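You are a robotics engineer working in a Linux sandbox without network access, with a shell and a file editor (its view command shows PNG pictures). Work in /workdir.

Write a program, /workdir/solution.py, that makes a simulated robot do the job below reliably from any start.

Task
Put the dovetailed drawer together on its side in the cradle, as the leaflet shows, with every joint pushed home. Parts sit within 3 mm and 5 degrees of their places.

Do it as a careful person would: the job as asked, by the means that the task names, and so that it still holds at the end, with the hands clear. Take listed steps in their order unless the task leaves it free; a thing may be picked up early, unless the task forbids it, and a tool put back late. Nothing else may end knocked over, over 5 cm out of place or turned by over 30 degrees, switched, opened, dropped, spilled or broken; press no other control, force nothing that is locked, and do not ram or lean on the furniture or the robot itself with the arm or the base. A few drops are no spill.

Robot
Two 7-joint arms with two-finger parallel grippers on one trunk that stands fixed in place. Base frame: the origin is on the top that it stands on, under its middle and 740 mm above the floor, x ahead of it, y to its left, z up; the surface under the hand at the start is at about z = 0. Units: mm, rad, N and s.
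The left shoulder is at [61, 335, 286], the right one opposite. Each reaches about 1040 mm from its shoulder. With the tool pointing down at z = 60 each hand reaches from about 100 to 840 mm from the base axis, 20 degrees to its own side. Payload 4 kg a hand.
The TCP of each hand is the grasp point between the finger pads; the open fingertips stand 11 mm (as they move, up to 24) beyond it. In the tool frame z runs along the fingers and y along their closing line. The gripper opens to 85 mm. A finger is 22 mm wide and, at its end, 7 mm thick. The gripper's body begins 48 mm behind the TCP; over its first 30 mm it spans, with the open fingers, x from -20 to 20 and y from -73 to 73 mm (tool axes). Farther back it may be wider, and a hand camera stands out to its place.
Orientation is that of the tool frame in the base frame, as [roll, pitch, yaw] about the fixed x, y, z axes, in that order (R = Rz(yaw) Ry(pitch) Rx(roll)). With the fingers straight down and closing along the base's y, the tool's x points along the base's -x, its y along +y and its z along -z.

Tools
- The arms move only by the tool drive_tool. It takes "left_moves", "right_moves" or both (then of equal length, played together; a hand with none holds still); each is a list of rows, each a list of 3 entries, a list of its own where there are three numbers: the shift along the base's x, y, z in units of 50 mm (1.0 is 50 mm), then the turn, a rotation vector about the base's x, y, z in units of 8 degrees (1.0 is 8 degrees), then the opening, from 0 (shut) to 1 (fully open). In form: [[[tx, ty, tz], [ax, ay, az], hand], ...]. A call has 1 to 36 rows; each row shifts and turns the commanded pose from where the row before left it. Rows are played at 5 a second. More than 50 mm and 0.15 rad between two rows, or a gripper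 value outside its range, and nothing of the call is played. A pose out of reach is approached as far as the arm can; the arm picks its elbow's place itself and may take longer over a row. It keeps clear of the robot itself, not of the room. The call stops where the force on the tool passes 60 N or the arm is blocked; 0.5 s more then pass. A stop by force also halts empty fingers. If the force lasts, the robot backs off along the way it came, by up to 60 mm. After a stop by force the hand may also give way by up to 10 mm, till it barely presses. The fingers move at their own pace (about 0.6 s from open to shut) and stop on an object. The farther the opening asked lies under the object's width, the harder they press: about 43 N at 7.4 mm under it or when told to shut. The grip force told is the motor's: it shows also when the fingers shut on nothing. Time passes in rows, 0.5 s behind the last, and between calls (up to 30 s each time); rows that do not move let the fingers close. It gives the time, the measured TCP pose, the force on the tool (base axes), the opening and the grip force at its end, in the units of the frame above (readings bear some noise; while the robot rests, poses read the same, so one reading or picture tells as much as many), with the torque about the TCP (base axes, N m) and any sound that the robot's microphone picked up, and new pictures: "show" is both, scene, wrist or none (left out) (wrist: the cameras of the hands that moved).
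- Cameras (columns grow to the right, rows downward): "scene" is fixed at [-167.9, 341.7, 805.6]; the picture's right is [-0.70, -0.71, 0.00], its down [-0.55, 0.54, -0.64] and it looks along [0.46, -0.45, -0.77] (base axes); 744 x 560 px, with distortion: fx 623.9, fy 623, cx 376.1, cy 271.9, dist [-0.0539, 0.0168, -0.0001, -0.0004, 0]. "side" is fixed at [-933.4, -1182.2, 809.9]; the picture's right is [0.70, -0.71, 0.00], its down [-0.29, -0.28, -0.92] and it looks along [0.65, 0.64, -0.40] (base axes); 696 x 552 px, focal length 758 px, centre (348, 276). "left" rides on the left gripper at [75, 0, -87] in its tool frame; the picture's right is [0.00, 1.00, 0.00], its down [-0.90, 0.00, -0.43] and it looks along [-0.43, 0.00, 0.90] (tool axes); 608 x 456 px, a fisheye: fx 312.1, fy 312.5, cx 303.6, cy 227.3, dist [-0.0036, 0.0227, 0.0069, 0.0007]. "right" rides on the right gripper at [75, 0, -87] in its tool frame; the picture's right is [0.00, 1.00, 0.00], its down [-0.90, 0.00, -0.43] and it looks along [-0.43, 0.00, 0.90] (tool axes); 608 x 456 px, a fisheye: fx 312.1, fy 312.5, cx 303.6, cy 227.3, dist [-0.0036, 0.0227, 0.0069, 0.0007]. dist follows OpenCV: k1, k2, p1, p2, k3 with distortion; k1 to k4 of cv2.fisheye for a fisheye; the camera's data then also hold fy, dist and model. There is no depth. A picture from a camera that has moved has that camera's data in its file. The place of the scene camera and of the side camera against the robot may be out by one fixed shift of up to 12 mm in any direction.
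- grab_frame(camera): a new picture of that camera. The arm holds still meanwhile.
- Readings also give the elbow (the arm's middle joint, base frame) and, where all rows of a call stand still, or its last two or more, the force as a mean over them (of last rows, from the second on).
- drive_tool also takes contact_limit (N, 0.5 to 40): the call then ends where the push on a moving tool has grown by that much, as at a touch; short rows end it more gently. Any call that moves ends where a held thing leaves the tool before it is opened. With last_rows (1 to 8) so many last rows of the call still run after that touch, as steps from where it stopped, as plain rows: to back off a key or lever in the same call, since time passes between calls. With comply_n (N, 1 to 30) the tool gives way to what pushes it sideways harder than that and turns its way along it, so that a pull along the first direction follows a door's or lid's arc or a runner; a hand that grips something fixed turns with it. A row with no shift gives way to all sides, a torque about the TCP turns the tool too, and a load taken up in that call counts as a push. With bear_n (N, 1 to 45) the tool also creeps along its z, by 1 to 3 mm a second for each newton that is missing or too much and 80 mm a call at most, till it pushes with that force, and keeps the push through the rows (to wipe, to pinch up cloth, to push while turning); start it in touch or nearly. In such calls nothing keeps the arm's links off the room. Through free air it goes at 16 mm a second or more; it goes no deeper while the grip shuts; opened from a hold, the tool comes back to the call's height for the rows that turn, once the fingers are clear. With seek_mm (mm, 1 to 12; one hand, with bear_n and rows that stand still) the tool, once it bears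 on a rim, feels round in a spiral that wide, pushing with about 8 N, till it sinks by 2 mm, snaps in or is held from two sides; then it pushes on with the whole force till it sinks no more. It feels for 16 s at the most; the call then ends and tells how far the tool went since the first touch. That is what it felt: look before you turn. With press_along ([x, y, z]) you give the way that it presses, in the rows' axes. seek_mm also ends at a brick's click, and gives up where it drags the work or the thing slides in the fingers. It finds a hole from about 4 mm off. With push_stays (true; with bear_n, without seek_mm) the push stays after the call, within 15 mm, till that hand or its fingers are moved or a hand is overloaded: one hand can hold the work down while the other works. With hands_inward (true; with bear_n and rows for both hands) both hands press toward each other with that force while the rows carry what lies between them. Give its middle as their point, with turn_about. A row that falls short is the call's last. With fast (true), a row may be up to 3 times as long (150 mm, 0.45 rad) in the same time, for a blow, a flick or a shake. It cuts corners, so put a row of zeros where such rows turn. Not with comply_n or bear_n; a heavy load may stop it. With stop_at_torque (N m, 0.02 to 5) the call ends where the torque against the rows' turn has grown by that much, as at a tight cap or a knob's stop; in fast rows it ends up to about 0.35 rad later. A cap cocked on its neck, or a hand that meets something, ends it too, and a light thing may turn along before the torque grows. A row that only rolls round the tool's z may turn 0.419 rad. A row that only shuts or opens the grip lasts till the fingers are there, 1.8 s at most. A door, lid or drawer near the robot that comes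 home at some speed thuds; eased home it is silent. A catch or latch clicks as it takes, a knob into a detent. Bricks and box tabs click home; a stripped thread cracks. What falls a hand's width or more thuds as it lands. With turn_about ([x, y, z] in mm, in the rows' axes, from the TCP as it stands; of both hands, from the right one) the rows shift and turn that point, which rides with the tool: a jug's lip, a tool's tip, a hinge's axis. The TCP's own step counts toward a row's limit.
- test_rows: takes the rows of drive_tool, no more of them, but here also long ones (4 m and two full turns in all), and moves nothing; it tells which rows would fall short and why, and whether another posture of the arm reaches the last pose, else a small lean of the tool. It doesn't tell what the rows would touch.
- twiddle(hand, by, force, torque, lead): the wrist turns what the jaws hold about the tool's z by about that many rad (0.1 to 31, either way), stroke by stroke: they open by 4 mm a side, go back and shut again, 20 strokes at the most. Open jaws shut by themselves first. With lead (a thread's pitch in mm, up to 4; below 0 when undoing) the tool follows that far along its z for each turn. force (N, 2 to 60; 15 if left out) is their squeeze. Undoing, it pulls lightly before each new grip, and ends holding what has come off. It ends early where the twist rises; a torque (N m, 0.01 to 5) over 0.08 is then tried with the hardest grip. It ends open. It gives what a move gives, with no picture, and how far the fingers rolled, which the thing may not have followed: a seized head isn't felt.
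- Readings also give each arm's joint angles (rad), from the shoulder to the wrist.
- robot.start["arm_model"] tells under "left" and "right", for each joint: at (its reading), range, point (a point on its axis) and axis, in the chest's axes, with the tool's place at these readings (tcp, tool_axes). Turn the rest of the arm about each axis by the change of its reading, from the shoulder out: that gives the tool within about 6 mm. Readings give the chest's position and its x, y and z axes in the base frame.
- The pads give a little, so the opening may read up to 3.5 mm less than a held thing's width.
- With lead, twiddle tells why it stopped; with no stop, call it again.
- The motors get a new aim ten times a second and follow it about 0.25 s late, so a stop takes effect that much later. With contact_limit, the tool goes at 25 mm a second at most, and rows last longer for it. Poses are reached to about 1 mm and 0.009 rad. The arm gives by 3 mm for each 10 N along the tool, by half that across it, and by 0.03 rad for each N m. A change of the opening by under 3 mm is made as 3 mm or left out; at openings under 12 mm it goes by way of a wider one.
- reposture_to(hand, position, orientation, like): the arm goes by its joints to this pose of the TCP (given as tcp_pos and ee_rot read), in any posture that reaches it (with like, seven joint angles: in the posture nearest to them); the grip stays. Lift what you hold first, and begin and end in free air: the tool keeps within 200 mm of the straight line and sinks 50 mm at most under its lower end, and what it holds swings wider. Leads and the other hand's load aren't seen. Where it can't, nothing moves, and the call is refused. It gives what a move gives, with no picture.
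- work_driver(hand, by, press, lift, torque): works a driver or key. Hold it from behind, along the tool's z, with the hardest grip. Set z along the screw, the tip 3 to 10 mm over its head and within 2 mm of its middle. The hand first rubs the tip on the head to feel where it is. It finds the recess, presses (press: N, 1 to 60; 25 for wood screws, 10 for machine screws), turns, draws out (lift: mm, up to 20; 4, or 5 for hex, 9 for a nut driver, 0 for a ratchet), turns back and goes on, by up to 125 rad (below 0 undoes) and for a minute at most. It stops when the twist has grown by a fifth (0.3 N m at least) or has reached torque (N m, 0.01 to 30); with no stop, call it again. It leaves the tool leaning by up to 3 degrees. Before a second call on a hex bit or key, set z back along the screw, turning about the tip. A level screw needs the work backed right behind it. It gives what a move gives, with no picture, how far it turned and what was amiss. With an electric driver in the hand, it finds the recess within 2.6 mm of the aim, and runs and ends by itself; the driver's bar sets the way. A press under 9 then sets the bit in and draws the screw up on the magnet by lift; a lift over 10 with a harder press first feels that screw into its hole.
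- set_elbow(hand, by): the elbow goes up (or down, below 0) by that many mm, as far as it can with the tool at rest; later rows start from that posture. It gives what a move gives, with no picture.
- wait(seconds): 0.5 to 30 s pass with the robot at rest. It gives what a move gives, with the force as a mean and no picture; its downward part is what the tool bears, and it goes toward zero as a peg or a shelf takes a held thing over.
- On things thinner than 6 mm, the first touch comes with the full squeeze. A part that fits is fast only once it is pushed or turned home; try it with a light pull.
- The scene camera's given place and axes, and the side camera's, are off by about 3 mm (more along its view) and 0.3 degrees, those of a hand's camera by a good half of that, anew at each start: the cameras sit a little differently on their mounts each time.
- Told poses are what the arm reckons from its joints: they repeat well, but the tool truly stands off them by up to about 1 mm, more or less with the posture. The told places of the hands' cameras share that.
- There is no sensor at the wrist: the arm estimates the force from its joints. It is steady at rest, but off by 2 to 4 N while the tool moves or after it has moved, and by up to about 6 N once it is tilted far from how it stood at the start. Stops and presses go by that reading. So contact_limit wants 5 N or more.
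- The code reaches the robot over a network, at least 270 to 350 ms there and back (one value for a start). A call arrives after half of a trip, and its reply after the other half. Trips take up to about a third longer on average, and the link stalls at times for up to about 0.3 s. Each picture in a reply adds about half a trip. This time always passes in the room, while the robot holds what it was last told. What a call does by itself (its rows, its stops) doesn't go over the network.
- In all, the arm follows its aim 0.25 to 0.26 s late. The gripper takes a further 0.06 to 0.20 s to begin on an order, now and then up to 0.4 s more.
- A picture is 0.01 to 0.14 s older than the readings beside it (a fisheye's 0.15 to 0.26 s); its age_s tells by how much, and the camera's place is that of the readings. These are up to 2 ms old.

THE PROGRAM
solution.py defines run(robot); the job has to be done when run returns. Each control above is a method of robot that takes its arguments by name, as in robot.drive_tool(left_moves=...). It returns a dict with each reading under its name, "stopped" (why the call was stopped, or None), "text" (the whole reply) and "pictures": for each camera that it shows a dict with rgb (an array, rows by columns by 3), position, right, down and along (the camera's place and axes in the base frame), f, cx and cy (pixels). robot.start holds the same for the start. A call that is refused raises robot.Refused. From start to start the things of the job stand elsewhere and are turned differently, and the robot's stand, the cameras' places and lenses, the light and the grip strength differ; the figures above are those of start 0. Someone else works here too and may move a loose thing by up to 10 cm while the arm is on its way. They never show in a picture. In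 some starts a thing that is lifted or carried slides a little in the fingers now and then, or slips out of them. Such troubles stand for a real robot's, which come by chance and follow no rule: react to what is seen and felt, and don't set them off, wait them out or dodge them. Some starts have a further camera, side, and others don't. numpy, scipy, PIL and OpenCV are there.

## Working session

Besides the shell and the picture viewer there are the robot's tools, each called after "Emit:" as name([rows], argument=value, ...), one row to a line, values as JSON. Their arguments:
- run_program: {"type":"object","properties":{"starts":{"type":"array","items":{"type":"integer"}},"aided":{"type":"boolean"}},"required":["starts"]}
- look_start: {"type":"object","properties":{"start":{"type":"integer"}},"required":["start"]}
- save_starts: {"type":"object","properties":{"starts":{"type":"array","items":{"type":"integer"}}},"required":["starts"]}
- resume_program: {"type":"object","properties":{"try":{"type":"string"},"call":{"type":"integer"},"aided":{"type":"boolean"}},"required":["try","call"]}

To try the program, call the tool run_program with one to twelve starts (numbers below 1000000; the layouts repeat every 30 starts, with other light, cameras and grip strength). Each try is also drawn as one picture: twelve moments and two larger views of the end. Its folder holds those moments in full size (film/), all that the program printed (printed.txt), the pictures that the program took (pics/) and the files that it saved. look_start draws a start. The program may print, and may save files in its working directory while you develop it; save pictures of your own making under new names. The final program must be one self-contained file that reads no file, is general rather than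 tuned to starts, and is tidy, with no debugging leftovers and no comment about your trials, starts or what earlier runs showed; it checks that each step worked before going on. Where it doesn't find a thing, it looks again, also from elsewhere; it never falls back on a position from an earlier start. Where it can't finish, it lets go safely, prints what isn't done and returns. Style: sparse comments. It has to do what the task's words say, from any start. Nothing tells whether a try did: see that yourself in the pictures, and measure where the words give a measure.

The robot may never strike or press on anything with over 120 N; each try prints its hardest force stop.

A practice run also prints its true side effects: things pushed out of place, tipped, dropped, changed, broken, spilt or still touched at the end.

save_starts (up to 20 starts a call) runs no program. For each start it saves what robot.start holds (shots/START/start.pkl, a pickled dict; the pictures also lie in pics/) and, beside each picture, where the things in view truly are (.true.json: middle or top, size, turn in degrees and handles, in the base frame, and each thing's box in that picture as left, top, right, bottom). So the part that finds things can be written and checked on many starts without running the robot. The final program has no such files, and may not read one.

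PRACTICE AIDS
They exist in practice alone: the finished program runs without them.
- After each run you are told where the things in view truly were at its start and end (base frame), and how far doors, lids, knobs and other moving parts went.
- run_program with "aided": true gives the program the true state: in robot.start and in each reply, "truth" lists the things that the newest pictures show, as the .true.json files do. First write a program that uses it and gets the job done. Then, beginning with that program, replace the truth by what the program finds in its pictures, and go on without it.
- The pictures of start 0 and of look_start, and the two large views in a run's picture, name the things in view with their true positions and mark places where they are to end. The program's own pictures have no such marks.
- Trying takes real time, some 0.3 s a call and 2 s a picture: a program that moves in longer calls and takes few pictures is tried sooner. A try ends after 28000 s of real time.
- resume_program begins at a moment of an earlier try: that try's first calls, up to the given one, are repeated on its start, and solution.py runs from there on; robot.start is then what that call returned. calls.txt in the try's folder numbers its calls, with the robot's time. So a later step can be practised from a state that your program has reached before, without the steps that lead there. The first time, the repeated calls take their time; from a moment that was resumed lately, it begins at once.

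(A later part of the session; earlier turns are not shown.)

```bash
cd /workdir; cat src/c_fit.py src/d_hand.py
```

```text
# ---------------------------------------------------------------- pictures

class View:
    """A picture from a hand's fisheye camera; points are given in the camera's frame."""

    def __init__(self, picture):
        self.rgb = np.asarray(picture["rgb"])[..., :3].astype(np.float32)
        u, _, v = np.linalg.svd(np.array([picture["right"], picture["down"], picture["along"]], float).T)
        self.told = pose(picture["position"], u @ v)
        self.focal = np.array([picture["f"], picture["fy"]])
        self.centre = np.array([picture["cx"], picture["cy"]])
        self.dist = np.asarray(picture["dist"], float)
        self.size = np.array(self.rgb.shape[1::-1])
        self.shares = None

    def stretch(self, angle):
        a2, k = angle * angle, self.dist
        return 1 + a2 * (k[0] + a2 * (k[1] + a2 * (k[2] + a2 * k[3])))

    def project(self, P):
        r = np.hypot(P[..., 0], P[..., 1]) + 1e-9
        angle = np.minimum(np.arctan2(r, P[..., 2]), 1.5)
        return P[..., :2] * (angle * self.stretch(angle) / r)[..., None] * self.focal + self.centre

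    def rays(self, uv):
        flat = (uv - self.centre) / self.focal
        angle = r = np.linalg.norm(flat, axis=-1, keepdims=True) + 1e-9
        for _ in range(6):
            angle = r / self.stretch(angle)
        return np.concatenate([flat / r * np.sin(angle), np.cos(angle)], -1)

    def shows(self, uv, margin=4):
        inside = ((uv > margin) & (uv < self.size - 1 - margin)).all(-1)
        return inside & (np.linalg.norm((uv - self.centre) / self.focal, axis=-1) < 1.12)


def sample(image, uv):
    flat = uv.reshape(-1, 2).astype(np.float32)
    padded = np.zeros((-(-len(flat) // 512) * 512 or 512, 2), np.float32)
    padded[:len(flat)] = flat
    out = cv2.remap(image, padded.reshape(-1, 512, 2), None, cv2.INTER_LINEAR, borderMode=cv2.BORDER_REPLICATE)
    return out.reshape(len(padded), -1)[:len(flat)].reshape(uv.shape[:-1] + image.shape[2:])


def visible_edges(view, shape, T, blockers=()):
    """Edge samples of a shape that the camera sees; T and the blockers' poses are in its frame."""
    P = shape.points + 0.12 * shape.outward
    keep = np.flatnonzero(view.shows(view.project(apply(T, P))))
    keep = keep[shape.entry(inv(T)[:3, 3], P[keep]) > 1]
    for solid, S in blockers:
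        to_solid = inv(S)
        keep = keep[solid.entry(to_solid[:3, 3], apply(to_solid @ T, P[keep] + 0.5 * shape.outward[keep])) > 1]
    uv = view.project(apply(T, shape.points[keep]))
    step = view.project(apply(T, shape.points[keep] + 0.5 * shape.along[keep])) - uv
    long_enough = np.linalg.norm(step, axis=1) * np.linalg.norm(apply(T, shape.points[keep]), axis=1) > 25
    normal = unit(step)[:, ::-1] * (1, -1)
    return keep[long_enough], uv[long_enough], normal[long_enough]


def crowded(uv, normal, gap=2.2):
    """Which samples have another edge running too close beside them to be told apart."""
    out = np.zeros(len(uv), bool)
    i, j = cKDTree(uv).query_pairs(4.0, output_type="ndarray").T
    across = np.abs(((uv[j] - uv[i]) * normal[i]).sum(1))
    close = (np.abs((normal[i] * normal[j]).sum(1)) > 0.9) & (across > 0.35) & (across < gap)
    out[i[close]] = out[j[close]] = True
    return out


def find_edges(view, uv, normal, reach):
    """Offset along each normal to the likeliest colour step, and how clear that step is."""
    s = np.arange(-np.ceil(2 * reach) - 2, np.ceil(2 * reach) + 2.1, 0.5)
    tangent = normal[:, ::-1] * (1, -1)
    lines = uv[:, None] + s[None, :, None] * normal[:, None]
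    colour = sum(sample(view.rgb, lines + t * tangent[:, None]) for t in (-1.2, 0, 1.2)) / 3
    slope = np.linalg.norm(ndimage.gaussian_filter1d(colour, 1.3, axis=1, order=1), axis=2) * 2
    contrast = slope / (colour.mean(2) + 45)
    peak = np.zeros(slope.shape, bool)
    peak[:, 2:-2] = ((slope[:, 1:-1] >= slope[:, :-2]) & (slope[:, 1:-1] > slope[:, 2:]))[:, 1:-1]
    clear = np.clip((contrast - 0.025) / 0.09, 0, 1)
    best = np.clip((peak * clear * (1 + np.minimum(contrast, 0.5)) * np.exp(-0.5 * (s / reach) ** 2)).argmax(1), 1, len(s) - 2)
    n = np.arange(len(uv))
    a, b, c = slope[n, best - 1], slope[n, best], slope[n, best + 1]
    offset = s[best] + 0.25 * np.clip((a - c) / np.minimum(a - 2 * b + c, -1e-6), -1, 1)
    return offset, (peak * clear)[n, best]


class Fit:
    """Moves parameters until the edges of shapes lie on the edges in the pictures.

    layout(x) lists (view, shape, pose in the camera's frame, blockers); spread is each
    parameter's prior deviation about zero.
    """

    def __init__(self, layout, spread, reaches=(5, 3.5, 2.5, 1.8, 1.2, 1.0, 1.0), start=None):
        spread = np.asarray(spread, float)
        x = np.zeros(len(spread)) if start is None else np.array(start, float)
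        delta = np.minimum(spread * 1e-2, 1e-3)
        for reach in reaches:
            self.matches = []
            for view, shape, T, blockers in layout(x):
                index, uv, normal = visible_edges(view, shape, T, blockers)
                offset, clear = find_edges(view, uv, normal, reach)
                weight = clear * np.where(crowded(uv, normal), 0.15, 1)
                # errors along one edge go together, so long edges count less for each sample
                weight /= np.sqrt(1 + np.bincount(shape.line[index], minlength=1)[shape.line[index]] / 6)
                self.matches.append((index, uv + offset[:, None] * normal, normal, weight, clear))
            weight = np.concatenate([m[3] for m in self.matches])
            r = self.residuals(layout(x))
            J = np.array([(self.residuals(layout(x + d)) - r) / d.sum() for d in np.diag(delta)]).T
            noise, step = max(0.45, 0.45 * reach), np.zeros(len(x))
            for _ in range(4):
                w = weight / noise ** 2 / (1 + ((r + J @ step) / (1.3 * noise)) ** 2) ** 2
                H = (J.T * w) @ J + np.diag(spread ** -2.0)
                step = -np.linalg.solve(H, (J.T * w) @ r + x / spread ** 2)
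            x = x + step
        self.x, self.covariance = x, np.linalg.inv(H)
        self.errors = self.residuals(layout(x))
        hit = np.concatenate([np.minimum(1, 2 * m[4]) for m in self.matches]) * np.exp(-0.5 * (self.errors / 0.9) ** 2)
        self.hits = np.split(hit, np.cumsum([len(m[0]) for m in self.matches])[:-1])
        self.count = len(hit)
        self.quality = hit.sum() / (len(hit) + 10)
        self.evidence = (hit - 0.4).sum()

    def residuals(self, placed):
        return np.concatenate([((view.project(apply(T, shape.points[index])) - target) * normal).sum(1)
                               for (view, shape, T, _), (index, target, normal, *_) in zip(placed, self.matches)])


# ---------------------------------------------------------------- the arms

DOWN = np.diag([-1.0, 1.0, -1.0])
MOUNT = pose([75.1, 0, -87.6], turn([-0.349, -0.349, 1.5427]))


def spin_of(R):
    """The part of a rotation that is about the vertical."""
    x, y, z, w = Rotation.from_matrix(R).as_quat()
    return (2 * np.arctan2(z, w) + np.pi) % (2 * np.pi) - np.pi


def ball_joint(R):
    """Both sets of turns about z, y and z that make up a rotation."""
    a, b = heading(R[:, 2]), np.arccos(np.clip(R[2, 2], -1, 1))
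    c = heading((turn(-b * Y) @ turn(-a * Z) @ R)[:, 0])
    return np.array([(a, b, c), (a - np.pi * np.sign(a), -b, c - np.pi * np.sign(c))])


class Arm:
    """The arm as two ball joints and an elbow, near enough to choose postures and foresee joint moves."""

    def __init__(self, model, chest):
        points = np.array(model["point"]) + chest
        links = np.diff([points[0], *points[1::2], np.add(model["tcp"], chest)], axis=0)
        self.shoulder, self.ranges = np.r_[points[0, :2], points[1, 2]], np.array(model["range"])
        self.lengths, self.signs, self.flange = np.linalg.norm(links[1:], axis=1), np.ones(7), np.eye(3)
        self.signs[::2] = np.sign((links * model["axis"][::2]).sum(1))
        self.flange = self.tool_at(model["at"])[:3, :3].T @ np.transpose(model["tool_axes"])

    def tool_at(self, q):
        q = self.signs * q
        upper = turn(q[0] * Z) @ turn(q[1] * Y) @ turn(q[2] * Z)
        fore = upper @ turn(q[3] * Y)
        hand = fore @ turn(q[4] * Z) @ turn(q[5] * Y) @ turn(q[6] * Z)
        return pose(self.shoulder + self.lengths @ [R[:, 2] for R in (upper, fore, hand)], hand @ self.flange)

    def joints_for(self, tool, swivel):
        a, b, c = self.lengths
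        way = apply(tool, -c * Z) - self.shoulder
        d = np.linalg.norm(way)
        if not abs(a - b) < d < a + b:
            return None
        hinge = turn(swivel * way / d) @ unit(np.cross(Z, way))
        u = turn(-np.arccos((a * a + d * d - b * b) / (2 * a * d)) * hinge) @ way / d
        upper, bend = np.array([np.cross(hinge, u), hinge, u]).T, np.arccos((d * d - a * a - b * b) / (2 * a * b))
        shoulder = min(ball_joint(upper), key=lambda q: abs(q[2]))
        wrist = min(ball_joint((upper @ turn(bend * Y)).T @ tool[:3, :3] @ self.flange.T), key=lambda q: abs(q[0]))
        return self.signs * np.r_[shoulder, bend, wrist]

    def posture(self, tools):
        """The strain and the first joint angles of the best way to pass through these poses, elbow up."""
        best = np.inf, None
        for swivel in (0, 0.25, -0.25, 0.5, -0.5):
            qs = [self.joints_for(tool, swivel) for tool in tools]
            if any(q is None for q in qs):
                break
            room = np.minimum(qs - self.ranges[:, 0], self.ranges[:, 1] - qs).min(0) / (1, 1, 1, 0.25, 1, 0.4, 1)
            strain = 2 * abs(swivel) + 0.15 / max(room.min(), 1e-3)
            if room.min() > 0.2 and np.ptp(qs, axis=0).max() < 2 and strain < best[0]:
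                best = strain, qs[0]
            if room.min() > 0.6:
                break
        return best


class Setback(Exception):
    pass


class Hand:
    def __init__(self, robot, name):
        self.robot, self.name = robot, name
        self.arm = Arm(robot.start["arm_model"][name], np.array(robot.start["chest position"]))
        self.mount, self.load, self.hold, self.span = MOUNT, None, None, 0
        self.read(robot.start)
        self.aim, self.opening = self.tool, min(1.0, self.width / 85)

    def read(self, reply):
        def of(key):
            return np.array(reply[f"{self.name}_{key}"], float)
        self.tool = pose(of("tcp_pos"), Rotation.from_euler("xyz", of("ee_rot")).as_matrix())
        self.force, self.joints = of("force"), of("joint angles")
        self.width, self.squeeze = float(of("grip_width")), float(of("finger_force"))
        self.reply = reply

    def calibrate(self, view):
        """Finds how the camera sits on the hand from its sight of the open fingers."""
        pads = Shape(pad_pieces(self.width), step=1.5)
        links = Solid(hand_pieces(self.width)[2:6:2])

        def layout(x):
            T = inv(MOUNT @ twist(x))
            return [(view, pads, T, [(links, T)])]
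        fit = max((Fit(layout, [1.5, 1.5, 3] + [0.002] * 3, (6, 4, 3, 2, 1.5, 1, 1), np.r_[start, 0, 0, 0])
                   for start in box((-1.5, 1.5), (-1.5, 1.5), (-4, 0, 4))), key=lambda f: f.evidence)
        if fit.quality > 0.35:
            self.mount = MOUNT @ twist(fit.x)

    @staticmethod
    def path(start, goal, pace=45.0):
        shift, spin = (goal - start)[:3, 3], turn_of(goal[:3, :3] @ start[:3, :3].T)
        n = int(max(np.linalg.norm(shift) / pace, np.linalg.norm(spin) / 0.14)) + 1
        return [pose(start[:3, 3] + s * shift, turn(s * spin) @ start[:3, :3]) for s in np.arange(1, n + 1) / n]

    def rows(self, poses):
        # the robot keeps its aim to 0.1 mm, so only whole steps of that size are sent
        return [[((b[:3, 3].round(1) - a[:3, 3].round(1)) / 50).tolist(),
                 (turn_of(b[:3, :3] @ a[:3, :3].T) / (8 * DEG)).tolist(), float(self.opening)]
                for a, b in zip([self.aim] + poses, poses)]

    def check_load(self):
        if self.load and self.width < self.span - 3.6:
            name, self.load = self.load.name, None
            raise Setback(f"the {name} slipped out of the fingers")

    def play(self, poses, show=None, **options):
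        """Drives through the poses; returns why the arm stopped early, or None."""
        while poses:
            now, poses = poses[:36], poses[36:]
            if show and not poses:
                options["show"] = show
            line = [self.aim] + now
            self.read(self.robot.drive_tool(**{self.name + "_moves": self.rows(now)}, **options))
            stopped = self.reply["stopped"] or ("out of reach" if "out of reach" in self.reply["text"] else None)
            if not stopped and "bear_n" not in options:
                self.aim = now[-1]
            elif "row's line" in (stopped or ""):
                self.aim = min((T for leg in zip(line, line[1:]) for T in self.path(*leg, 0.3)),
                               key=lambda T: np.linalg.norm((T - self.tool)[:3, 3]))
            else:
                self.aim = self.tool
            self.check_load()
            if stopped:
                return stopped
        return None

    def move(self, goal, pace=45.0, rest=1, **options):
        return self.play(self.path(self.aim, goal, pace) + [goal] * rest, **options)

    def swing(self, goal, joints):
        """Goes to the goal by the joints; False if the robot refuses."""
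        try:
            self.read(self.robot.reposture_to(hand=self.name, position=goal[:3, 3].round(1).tolist(), like=joints.tolist(),
                                              orientation=Rotation.from_matrix(goal[:3, :3]).as_euler("xyz").tolist()))
        except self.robot.Refused as why:
            note("REFUSED", str(why))
            return False
        self.aim = self.tool if self.reply["stopped"] else goal
        self.check_load()
        return not self.reply["stopped"]

    def land(self, goal, probes, slack, rng):
        """Comes down on the goal anew until the probes (tool frame) miss their marks by less than the slack."""
        for again in range(30):
            away = pose(goal[:3, 3] + rng.uniform((-8, -2, 5), (-4, 2, 7)), turn(rng.uniform(-0.016, 0.016, 3)) @ goal[:3, :3])
            self.play([away, shifted(goal, 3 * Z), goal, goal])
            off = twist_of(inv(self.aim) @ self.tool)
            self.aim = self.aim @ twist(off * (0.8 if np.linalg.norm(off * (1, 1, 1, 100, 100, 100)) > 1.5 else 0.15))
            miss = np.abs(apply(self.tool, probes) - apply(goal, probes))
            if (miss[:, :2] < np.multiply(slack, 1 + again / 15)).all():
                break
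        note("land", tries=again + 1, miss=miss.max(0))

    def grip(self, width):
        self.opening = min(1.0, width / 85)
        return self.play([self.aim] * 4)

    def view(self):
        """A picture from where the hand rests, with the camera's place and the hand as it stands in the way."""
        pictures = self.reply.get("pictures") or {}
        if self.name not in pictures:
            pictures = self.robot.grab_frame(camera=self.name)["pictures"]
        view = View(pictures[self.name])
        view.tool, view.mount = self.tool, self.mount
        view.from_base = inv(self.tool @ self.mount)
        view.hand = (Solid(hand_pieces(self.width)), inv(self.mount))
        return view
```

```bash
cd /workdir; cat src/e_find.py src/f_plan.py
```

```text
# ---------------------------------------------------------------- finding things

# Colours against the grey top, as rows of log brightness, log red/green and log green/blue.
COLOURS = {
    "grey": [(-3.0, 0.02, 0.0), (-0.3, 0.0, -0.01), (0.15, -0.01, -0.02)],
    "white": [(0.3, -0.04, -0.07), (0.6, -0.05, -0.1)],
    "maple": [(-1.1, 0.21, 0.35), (-0.4, 0.15, 0.3), (0.0, 0.1, 0.23), (0.3, 0.03, 0.12), (0.5, 0.0, 0.04)],
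    "beech": [(-1.7, 0.36, 0.5), (-0.8, 0.3, 0.42), (-0.3, 0.23, 0.3), (0.0, 0.17, 0.21), (0.25, 0.12, 0.14)],
    "walnut": [(-2.2, 0.45, 0.36), (-1.1, 0.31, 0.22), (-0.6, 0.22, 0.13), (-0.25, 0.15, 0.04)],
    "cherry": [(-1.7, 0.59, 0.44), (-1.0, 0.55, 0.41), (-0.4, 0.41, 0.28), (0.15, 0.24, 0.15)],
}
WOOD = ("maple", "beech", "walnut", "cherry")
SURE, GOOD, FAIR = 0.76, 0.62, 0.48
REACH = np.array([(40, -640), (560, 440)], float)
HALF_TURNS = [pose(R=np.diag(d)) for d in ((1, 1, 1), (1, -1, -1), (-1, 1, -1), (-1, -1, 1))]
ATTITUDES = np.array([np.eye(3), turn(90 * DEG * X), turn(90 * DEG * Y)])


def outline_mask(view, solid, T):
    """Half-size mask of where a solid at T (camera frame) stands in the picture."""
    mask = np.zeros(view.size[::-1] // 2, np.uint8)
    for corners, hull in zip(solid.pieces, solid.hulls):
        P = apply(T, np.vstack([corners, corners[hull.simplices].mean(1)]))
        if P[:, 2].min() > 5:
            cv2.fillConvexPoly(mask, cv2.convexHull(np.round(view.project(P) / 2).astype(np.int32)), 1)
    return cv2.dilate(mask, np.ones((3, 3), np.uint8)) > 0


def colour_shares(view):
    """Half-size maps of how likely each pixel is of each colour; all zero where the hand hides the view."""
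    if view.shares is None:
        logs = np.log(cv2.resize(view.rgb, None, fx=0.5, fy=0.5, interpolation=cv2.INTER_AREA) + 3)
        colour = np.dstack([logs[..., 1], logs[..., 0] - logs[..., 1], logs[..., 1] - logs[..., 2]])
        uv = np.dstack(np.meshgrid(*[2 * np.arange(n) + 0.5 for n in view.size // 2]))
        seen = view.shows(uv, 0) & ~outline_mask(view, *view.hand)
        camera = inv(view.from_base)
        rays = view.rays(uv) @ camera[:3, :3].T
        ground = camera[:2, 3] - rays[..., :2] * camera[2, 3] / np.minimum(rays[..., 2:], -0.01)
        on_top = seen & ((ground > REACH[0]) & (ground < REACH[1] - 100)).all(-1)
        pixels = colour[on_top if on_top.sum() > 3000 else seen]
        top = np.array([5.0, 0.04, 0.1])
        for width in (0.14, 0.1, 0.06, 0.06):
            apart = np.linalg.norm((pixels - top) * (0.15, 1, 0.7), axis=1)
            top = np.median(pixels[apart <= max(width, np.quantile(apart, 0.05))], axis=0)
        light, red, yellow = np.moveaxis(colour - top, 2, 0)
        likely = {}
        for name, rows in COLOURS.items():
            at, reds, yellows = np.array(rows).T
            wide = (1 if name in WOOD else 0.7) * (1 + 0.5 * np.maximum(0, -light))
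            far = (((red - np.interp(light, at, reds)) / 0.035) ** 2 + ((yellow - np.interp(light, at, yellows)) / 0.055) ** 2) \
                / wide ** 2 + ((light - np.clip(light, at[0], at[-1])) / 0.15) ** 2
            likely[name] = (1 + far / 8) ** -5
        total = sum(likely.values()) + 1e-9
        view.shares = {name: (seen * p / total).astype(np.float32) for name, p in likely.items()}
    return view.shares


def skin(centre, half, step):
    """Points on a box's faces, with normals as long as the area that each stands for."""
    points, normals = [], []
    counts = np.ceil(2 * np.asarray(half) / step).astype(int)
    for axis, sign in itertools.product(range(3), (1, -1)):
        lines = [h * ((2 * np.arange(n) + 1) / n - 1) for h, n in zip(half, counts)]
        lines[axis] = [sign * half[axis]]
        P = box(*lines)
        points.append(P + centre)
        normals.append(np.tile(sign * np.eye(3)[axis] * 4 * np.prod(half) / half[axis] / len(P), (len(P), 1)))
    return np.vstack(points), np.vstack(normals)


class Thing:
    """paint lists boxes (centre, half sizes, colours) that make up its coarse look; alike are
    the half turns that leave it unchanged, unlike those that only its details tell apart."""

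    def __init__(self, name, shape, paint, alike=(0,), unlike=(0,), home=None, entry=0):
        self.name, self.shape, self.paint, self.home, self.entry = name, shape, paint, home, entry
        self.alike, self.unlike = [HALF_TURNS[i] for i in alike], [HALF_TURNS[i] for i in unlike]
        self.half = np.array(paint[0][1], float)
        self.bounds = np.vstack([box(*np.c_[np.subtract(c, h), np.add(c, h)]) for c, h, _ in paint])
        self.body = Solid(np.split(self.bounds, len(paint)))
        self.core = skin(paint[0][0], np.maximum(0.1, self.half - 4), 8)[0]
        self.colours = {c for _, _, colours in paint for c in colours}
        self.loose, self.pose, self.fitted = home is not None, None, False


class Search:
    """Looks for the poses at which a thing's coarse look covers the most pixels of its colour."""

    def __init__(self, thing, views, known, area):
        self.thing, self.views, self.area, self.rng = thing, views, area, np.random.default_rng(0)
        self.maps = []
        for view in views:
            shares = colour_shares(view)
            claims = [(other.colours, outline_mask(view, other.body, view.from_base @ other.pose)) for other in known]
            covered = sum((mask for _, mask in claims), np.zeros(shares["grey"].shape)) > 0
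            maps = []
            for _, _, colours in thing.paint:
                worth = 0
                for colour, share in shares.items():
                    claimed = sum((mask for own, mask in claims if colour in own), np.zeros(share.shape)) > 0
                    gain = np.where(claimed, 0.15, 1) * colours[colour] if colour in colours else \
                        np.where(covered, 0.1, 1) * (-1 if colour == "grey" else -0.3)
                    worth = worth + gain * share
                maps.append(np.pad(worth.astype(np.float32), 1))
            self.maps.append(maps)

    def worth(self, k, patch, P):
        uv = np.clip((self.views[k].project(P) + 0.5) / 2 + 1, 0, self.views[k].size // 2 + 1).astype(int)
        return self.maps[k][patch][uv[..., 1], uv[..., 0]]

    def score(self, p, R, step):
        total = np.zeros(len(p))
        for patch, (centre, half, _) in enumerate(self.thing.paint):
            points, normals = (a.astype(np.float32) for a in skin(centre, half, step))
            for k, view in enumerate(self.views):
                at = apply(view.from_base, p).astype(np.float32)
                near = np.flatnonzero(view.shows(view.project(at), -80))
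                turned = (view.from_base[:3, :3] @ R[near]).astype(np.float32).transpose(0, 2, 1)
                P = points @ turned + at[near, None]
                area = np.maximum(0, -((normals @ turned) * P).sum(2)) / (P * P).sum(2) ** 1.5
                total[near] += (area * self.worth(k, patch, P)).sum(1) * view.focal.prod()
        return total

    def settle(self, p, R, rise):
        low = (R[:, 2] @ self.thing.bounds.T).min(1)
        p[:, :2] = np.clip(p[:, :2], *self.area)
        p[:, 2] = np.clip(p[:, 2], -low, rise - low)
        return p, R

    def scatter(self, count, attitudes):
        R = attitudes[self.rng.integers(len(attitudes), size=12 * count)]
        p, R = self.settle(np.c_[self.rng.uniform(*self.area, (len(R), 2)), np.zeros(len(R))], R, 0)
        worths = np.array([self.worth(k, 0, apply(view.from_base, p)) for k, view in enumerate(self.views)])
        chance = np.maximum(0, worths.sum(0) / ((worths != 0).sum(0) + 0.5)) ** 2 + 1e-4
        pick = self.rng.choice(len(p), count, p=chance / chance.sum())
        return p[pick], Rotation.from_rotvec(np.outer(self.rng.uniform(0, 2 * np.pi, count), Z)).as_matrix() @ R[pick]

    def distinct(self, p, R, scores, count):
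        ends = np.hstack([p, (np.abs(R) * self.thing.half).reshape(-1, 9)])
        chosen, left = [], np.argsort(-scores)
        while len(left) and len(chosen) < count:
            chosen.append(left[0])
            left = left[np.linalg.norm(ends[left] - ends[left[0]], axis=1) > 22]
        return p[chosen], R[chosen], scores[chosen]

    def best(self, attitudes, lean, rise, count=3, brood=14):
        size = self.thing.half.max()
        p, R = self.scatter(4000, attitudes)
        scores = self.score(p, R, size / 2)
        for keep, spread, step in ((30, 12, size / 3), (12, 6, size / 5), (6, 3, size / 9), (count + 1, 1.5, size / 12)):
            p, R, _ = self.distinct(p, R, scores, keep)
            scores = self.score(p, R, step)
            for _ in range(8):
                shape = (len(p) * brood, 6)
                noise = self.rng.normal(size=shape) * self.rng.choice([0, 0, 0.5, 1.2, 3], shape) * spread
                Q = R.repeat(brood, 0)
                turns = Rotation.from_rotvec(noise[:, 3:] * (lean, lean, 1) / (size + 20)).as_matrix()
                q, Q = self.settle(p.repeat(brood, 0) + (Q @ noise[:, :3, None])[..., 0], turns @ Q, rise)
                tried = self.score(q, Q, step).reshape(-1, brood)
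                better = np.flatnonzero(tried.max(1) > scores)
                pick = brood * better + tried.argmax(1)[better]
                p[better], R[better], scores[better] = q[pick], Q[pick], tried.max(1)[better]
        p, R, scores = self.distinct(p, R, scores, count)
        return [pose(a, b) for a, b, s in zip(p, R, scores) if s > max(0, 0.3 * scores[0])]


def levelled(thing, T):
    """A board that stands on an edge has that edge level; gives its pose so and the axis that it can't turn about."""
    thin, *others = np.argsort(thing.half)
    edge, post = sorted(T[:3, others].T, key=lambda axis: abs(axis[2]))
    if abs(edge[2]) > 0.07 or abs(post[2]) < 0.9:
        return T, None
    normal = np.cross(edge, post)
    return pose(T[:3, 3], turn(-np.arctan(edge[2] / post[2]) * normal) @ T[:3, :3]), thin


def refine(thing, T, views, known, shift=5.0, tilt=0.1, reaches=(5, 3.5, 2.5, 1.8, 1.2, 1.0)):
    """Fits a thing's edges near the pose T; the fit also gets the pose, and how much of it has the thing's colour."""
    def layout(x):
        at, slack = T @ twist(x), np.r_[0, 0, x[6:]].reshape(-1, 2)
        return [(view, thing.shape, pose([*off, 0]) @ view.from_base @ at, hidden)
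                for view, hidden, off in zip(views, blockers, slack)]

    blockers = [[view.hand] + [(k.body, view.from_base @ k.pose) for k in known] for view in views]
    spread = [shift] * 3 + [tilt] * 3 if thing.loose else [shift, shift, 1, 0.003, 0.003, tilt]
    T, fixed = levelled(thing, T) if thing.loose else (T, None)
    if fixed is not None:
        spread[3 + fixed] = 0.003
    fit = Fit(layout, spread + [0.8] * (2 * len(views) - 2), reaches)
    fit.pose = T @ twist(fit.x)
    fit.colour = colour_match(thing, [item[:1] + item[2:] for item in layout(fit.x)])
    points = apply(fit.pose, thing.core)
    buried = np.min([points[:, 2]] + [k.shape.gaps(apply(inv(k.pose), points)) for k in known], axis=0) < -1.5
    fit.merit = fit.quality * min(1, fit.colour / (0.7 if thing.loose else 0.5)) * max(0, 1 - 1.5 * buried.mean())
    return fit


def colour_match(thing, sights):
    points, normals = skin(*thing.paint[0][:2], 6)
    right = seen = 0
    for view, T, blockers in sights:
        P = apply(T, points)
        facing = -(normals @ T[:3, :3].T * unit(P)).sum(1)
        keep = (facing > 0) & view.shows(view.project(P))
        for solid, S in blockers:
            keep &= solid.entry(inv(S)[:3, 3], apply(inv(S), P)) > 1
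        u, v = (view.project(P[keep]) / 2).astype(int).T
        shares = colour_shares(view)
        right += sum(shares[colour][v, u] for colour in thing.colours) @ facing[keep]
        seen += sum(share[v, u] for share in shares.values()) @ facing[keep]
    return right / (seen + 1)


def best_views(T, views, count):
    def cost(view):
        P = apply(view.from_base, T[:3, 3])
        solid, S = view.hand
        hidden = not view.shows(view.project(P), 15) or solid.entry(inv(S)[:3, 3], apply(inv(S), P[None]))[0] < 1
        return np.linalg.norm(P) + 1000 * hidden
    return sorted(views, key=cost)[:count]


def polish(thing, fit, views, known, hops):
    """Tries the other ways round, and starts the fit again from poses nearby while it is poor."""
    rng = np.random.default_rng(0)
    for hop in range(hops + 1):
        if hop in (0, hops) or fit.merit > SURE:
            fit = max([fit] + [refine(thing, fit.pose @ flip, views, known) for flip in thing.unlike[1:]],
                      key=lambda f: f.evidence)
        if fit.merit > SURE or hop == hops:
            return fit
        nudge = rng.normal(size=6) * rng.choice([0, 1], 6) * (7, 7, 7, 0.08, 0.08, 0.08)
        fit = max(fit, refine(thing, fit.pose @ twist(nudge * (1 if thing.loose else np.array([1, 1, 0, 0, 0, 1]))), views, known),
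                  key=lambda f: f.merit)


def locate(thing, views, known, area=REACH):
    """The best fit of a thing anywhere in the area: first as it usually stands, then lying in any way."""
    search, best = Search(thing, views, known, area), None
    stances = [(ATTITUDES[:1], 0, 10), (ATTITUDES, 0, 10), (ATTITUDES, 1, 32)] if thing.loose else [(ATTITUDES[:1], 0, 0)] * 3
    for stance in stances:
        fits = [refine(thing, T, best_views(T, views, 4), known) for T in search.best(*stance)]
        for fit in sorted(fits, key=lambda f: -f.merit)[:2]:
            if fit.merit > 0.15:
                fit = polish(thing, fit, best_views(fit.pose, views, 4), known, 8)
                best = fit if best is None or fit.merit > best.merit else best
                if best.merit > GOOD:
                    return best
    return best


def make_things():
    """Everything to be found, large things first; homes are in the lower side's frame."""
    board = (HALF_WIDTH, BOARD / 2, INNER_HEIGHT / 2 + 8)
    middle, end, every, o = BOARD / 2 + INNER_HEIGHT / 2, HALF_LENGTH - BOARD / 2 + 0.5, (0, 1, 2, 3), (0, 0, 0)
    maple, beech, pale = {"maple": 1, "beech": 0.2}, {"beech": 1}, {"maple": 1, "beech": 1}
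    plate = [((0, y, -10), (47, 8, 4), {"walnut": 3, "cherry": 2}) for y in (-116, 116)]
    things = [
        Thing("cradle", CRADLE, [((0, 0, -5), (44, 108, 7), pale), ((0, 0, 4), (27, 85, 2), maple)] + plate, unlike=(0, 3)),
        Thing("slotted block", BLOCK, [(o, (100, 37.5, 15), beech)]),
        Thing("bottom", PANEL, [(o, (2, 85, 51), pale)], alike=every, home=pose([19, 0, middle - 0.3]), entry=112),
        Thing("panel block", PANEL_BLOCK, [(o, (27.5, 60, 15), beech)]),
        *[Thing(name + " divider", DIVIDER, [(o, (22, 4, 52), {"cherry": 1})], alike=every,
                home=pose([-6.6, y, middle - 0.6]), entry=GROOVE_DEPTH) for name, y in (("first", HOUSING), ("second", -HOUSING))],
        Thing("upper side", UPPER, [(o, (HALF_WIDTH, HALF_LENGTH - 2, BOARD / 2), maple)], unlike=every,
              home=pose([0, 0, 2 * middle]), entry=PIN_LENGTH),
        Thing("back", BACK, [(o, board, maple)], unlike=every, home=pose([0, -end, middle]), entry=PIN_LENGTH),
        Thing("front", FRONT, [(o, board, {"walnut": 1})], unlike=every, home=pose([0, end, middle]), entry=PIN_LENGTH),
        Thing("board rest", REST, [((0, 0, -3.5), (58, 7, 3.5), beech)] + [((x, 0, 0), (7, 34, 7), beech) for x in (-65, 65)])]
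    return {thing.name: thing for thing in things}


# ---------------------------------------------------------------- choosing grasps

def column(x, y, radius, top):
    return prism([(x + radius * np.cos(t), y + radius * np.sin(t)) for t in np.arange(10) * np.pi / 5], (0, top))


STAND = Shape([box((-60, 72), (-45, 45), (0, 105)), column(0, 0, 26, 450),
               column(61, 335, 55, 340), column(61, -335, 55, 340)], step=8)
CLEAR_HEIGHT, TALL = 160, 280


@functools.lru_cache(maxsize=None)
def hand_solid(width):
    return Solid(hand_pieces(width) + WRIST_PIECES)


class Grasp:
    """A way to hold a part: hold is its pose in the tool's frame, span its thickness between the pads."""

    def __init__(self, hold, span, cost):
        self.hold, self.span, self.cost = hold, span, cost
        self.opening = int(min(85, span + 22))


def grasps(part, T):
    """The ways to hold a part that lies at T, with the tool coming from above."""
    R, corners = T[:3, :3], apply(T, part.shape.corners if part.shape is not FRONT else BACK.corners)
    thin, wide, long = R.T[np.argsort(part.half)]
    frames = [(thin, long, 0), (thin, wide, 0), (wide, long, 0)]
    if abs(long[2]) < 0.6 and min(abs(thin[2]), abs(wide[2])) > 0.2:
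        frames.append((unit(np.cross(long, Z)), long, 3))
    for closing, along, skew in frames + [(wide, thin, 0)]:
        down = np.cross(closing, along)
        down *= -np.sign(down[2])
        span, length, depth = (np.ptp(corners @ axis) for axis in (closing, along, down))
        if span > 70 or down[2] > -0.5:
            continue
        across = (corners @ closing).max() - span / 2 - T[:3, 3] @ closing
        top = (corners @ down).min() - T[:3, 3] @ down
        pad = pad_pieces(span)[0] * (1, 0, 1)
        room = max(0, length / 2 - 14)
        for tilt, side, s in itertools.product(np.arange(-60, 61, 15) * DEG, (1, -1), np.linspace(-room, room, 7 if room > 20 else 1)):
            z = turn(tilt * closing) @ down
            axes = np.array([np.cross(side * closing, z), side * closing, z]).T
            if z[2] > -0.45 or skew and abs(tilt) > 0.3:
                continue
            tip = (pad @ axes.T @ down).max()
            bite = depth - 2 if skew else min(33, depth - 1.5)
            tool = pose(T[:3, 3] + across * closing + (s if room > 20 else 0) * along + (top + bite - tip) * down, axes)
            yield Grasp(inv(tool) @ T, span, skew + 3 * (span > 20))


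class Planner:
    """Rates tool poses by how well they keep off the things around."""

    def __init__(self, part, things):
        self.solids = [(STAND, np.eye(4))] + [(t.shape, t.pose) for t in things]
        self.points = np.vstack([apply(T, shape.points[::2]) for shape, T in self.solids])
        outline = ConvexHull(np.vstack([self.points[:, :2], apply(part.pose, part.bounds)[:, :2]])).equations
        self.far_side = outline[outline[:, 0] > 0.5]

    def cost(self, tool, width):
        """Infinite where the hand would touch something on its last way in."""
        if tool[2, 2] > -0.45:
            return np.inf
        hand = hand_solid(width)
        corners = apply(tool, hand.corners)
        if corners[:, 2].min() < 0.8:
            return np.inf
        P = apply(inv(tool), self.points)
        P = P[(np.abs(P[:, :2]) < 110).all(1) & (P[:, 2] < 45)]
        gap = min(hand.gaps(np.vstack([P, P + 25 * Z])).min(initial=30), *[
            shape.gaps(apply(inv(T), corners)).min() for shape, T in self.solids if len(shape.pieces) < 8])
        # what stands beyond the things that were found is unknown, and may be tall
        outside = (corners[corners[:, 2] < TALL, :2] @ self.far_side[:, :2].T + self.far_side[:, 2]).max(initial=0)
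        lean = np.arccos(-tool[2, 2])
        return np.inf if gap < 1.5 or outside > 85 else 4 / gap + max(0, outside - 50) / 20 + 2 * lean ** 2 + 0.3 * (1 + tool[0, 0])


def fits_in_hand(part, grasp):
    hand = Solid(hand_solid(int(grasp.span) + 8).pieces[2:])
    return hand.gaps(apply(grasp.hold, part.shape.points[::3])).min() > 1.5
```

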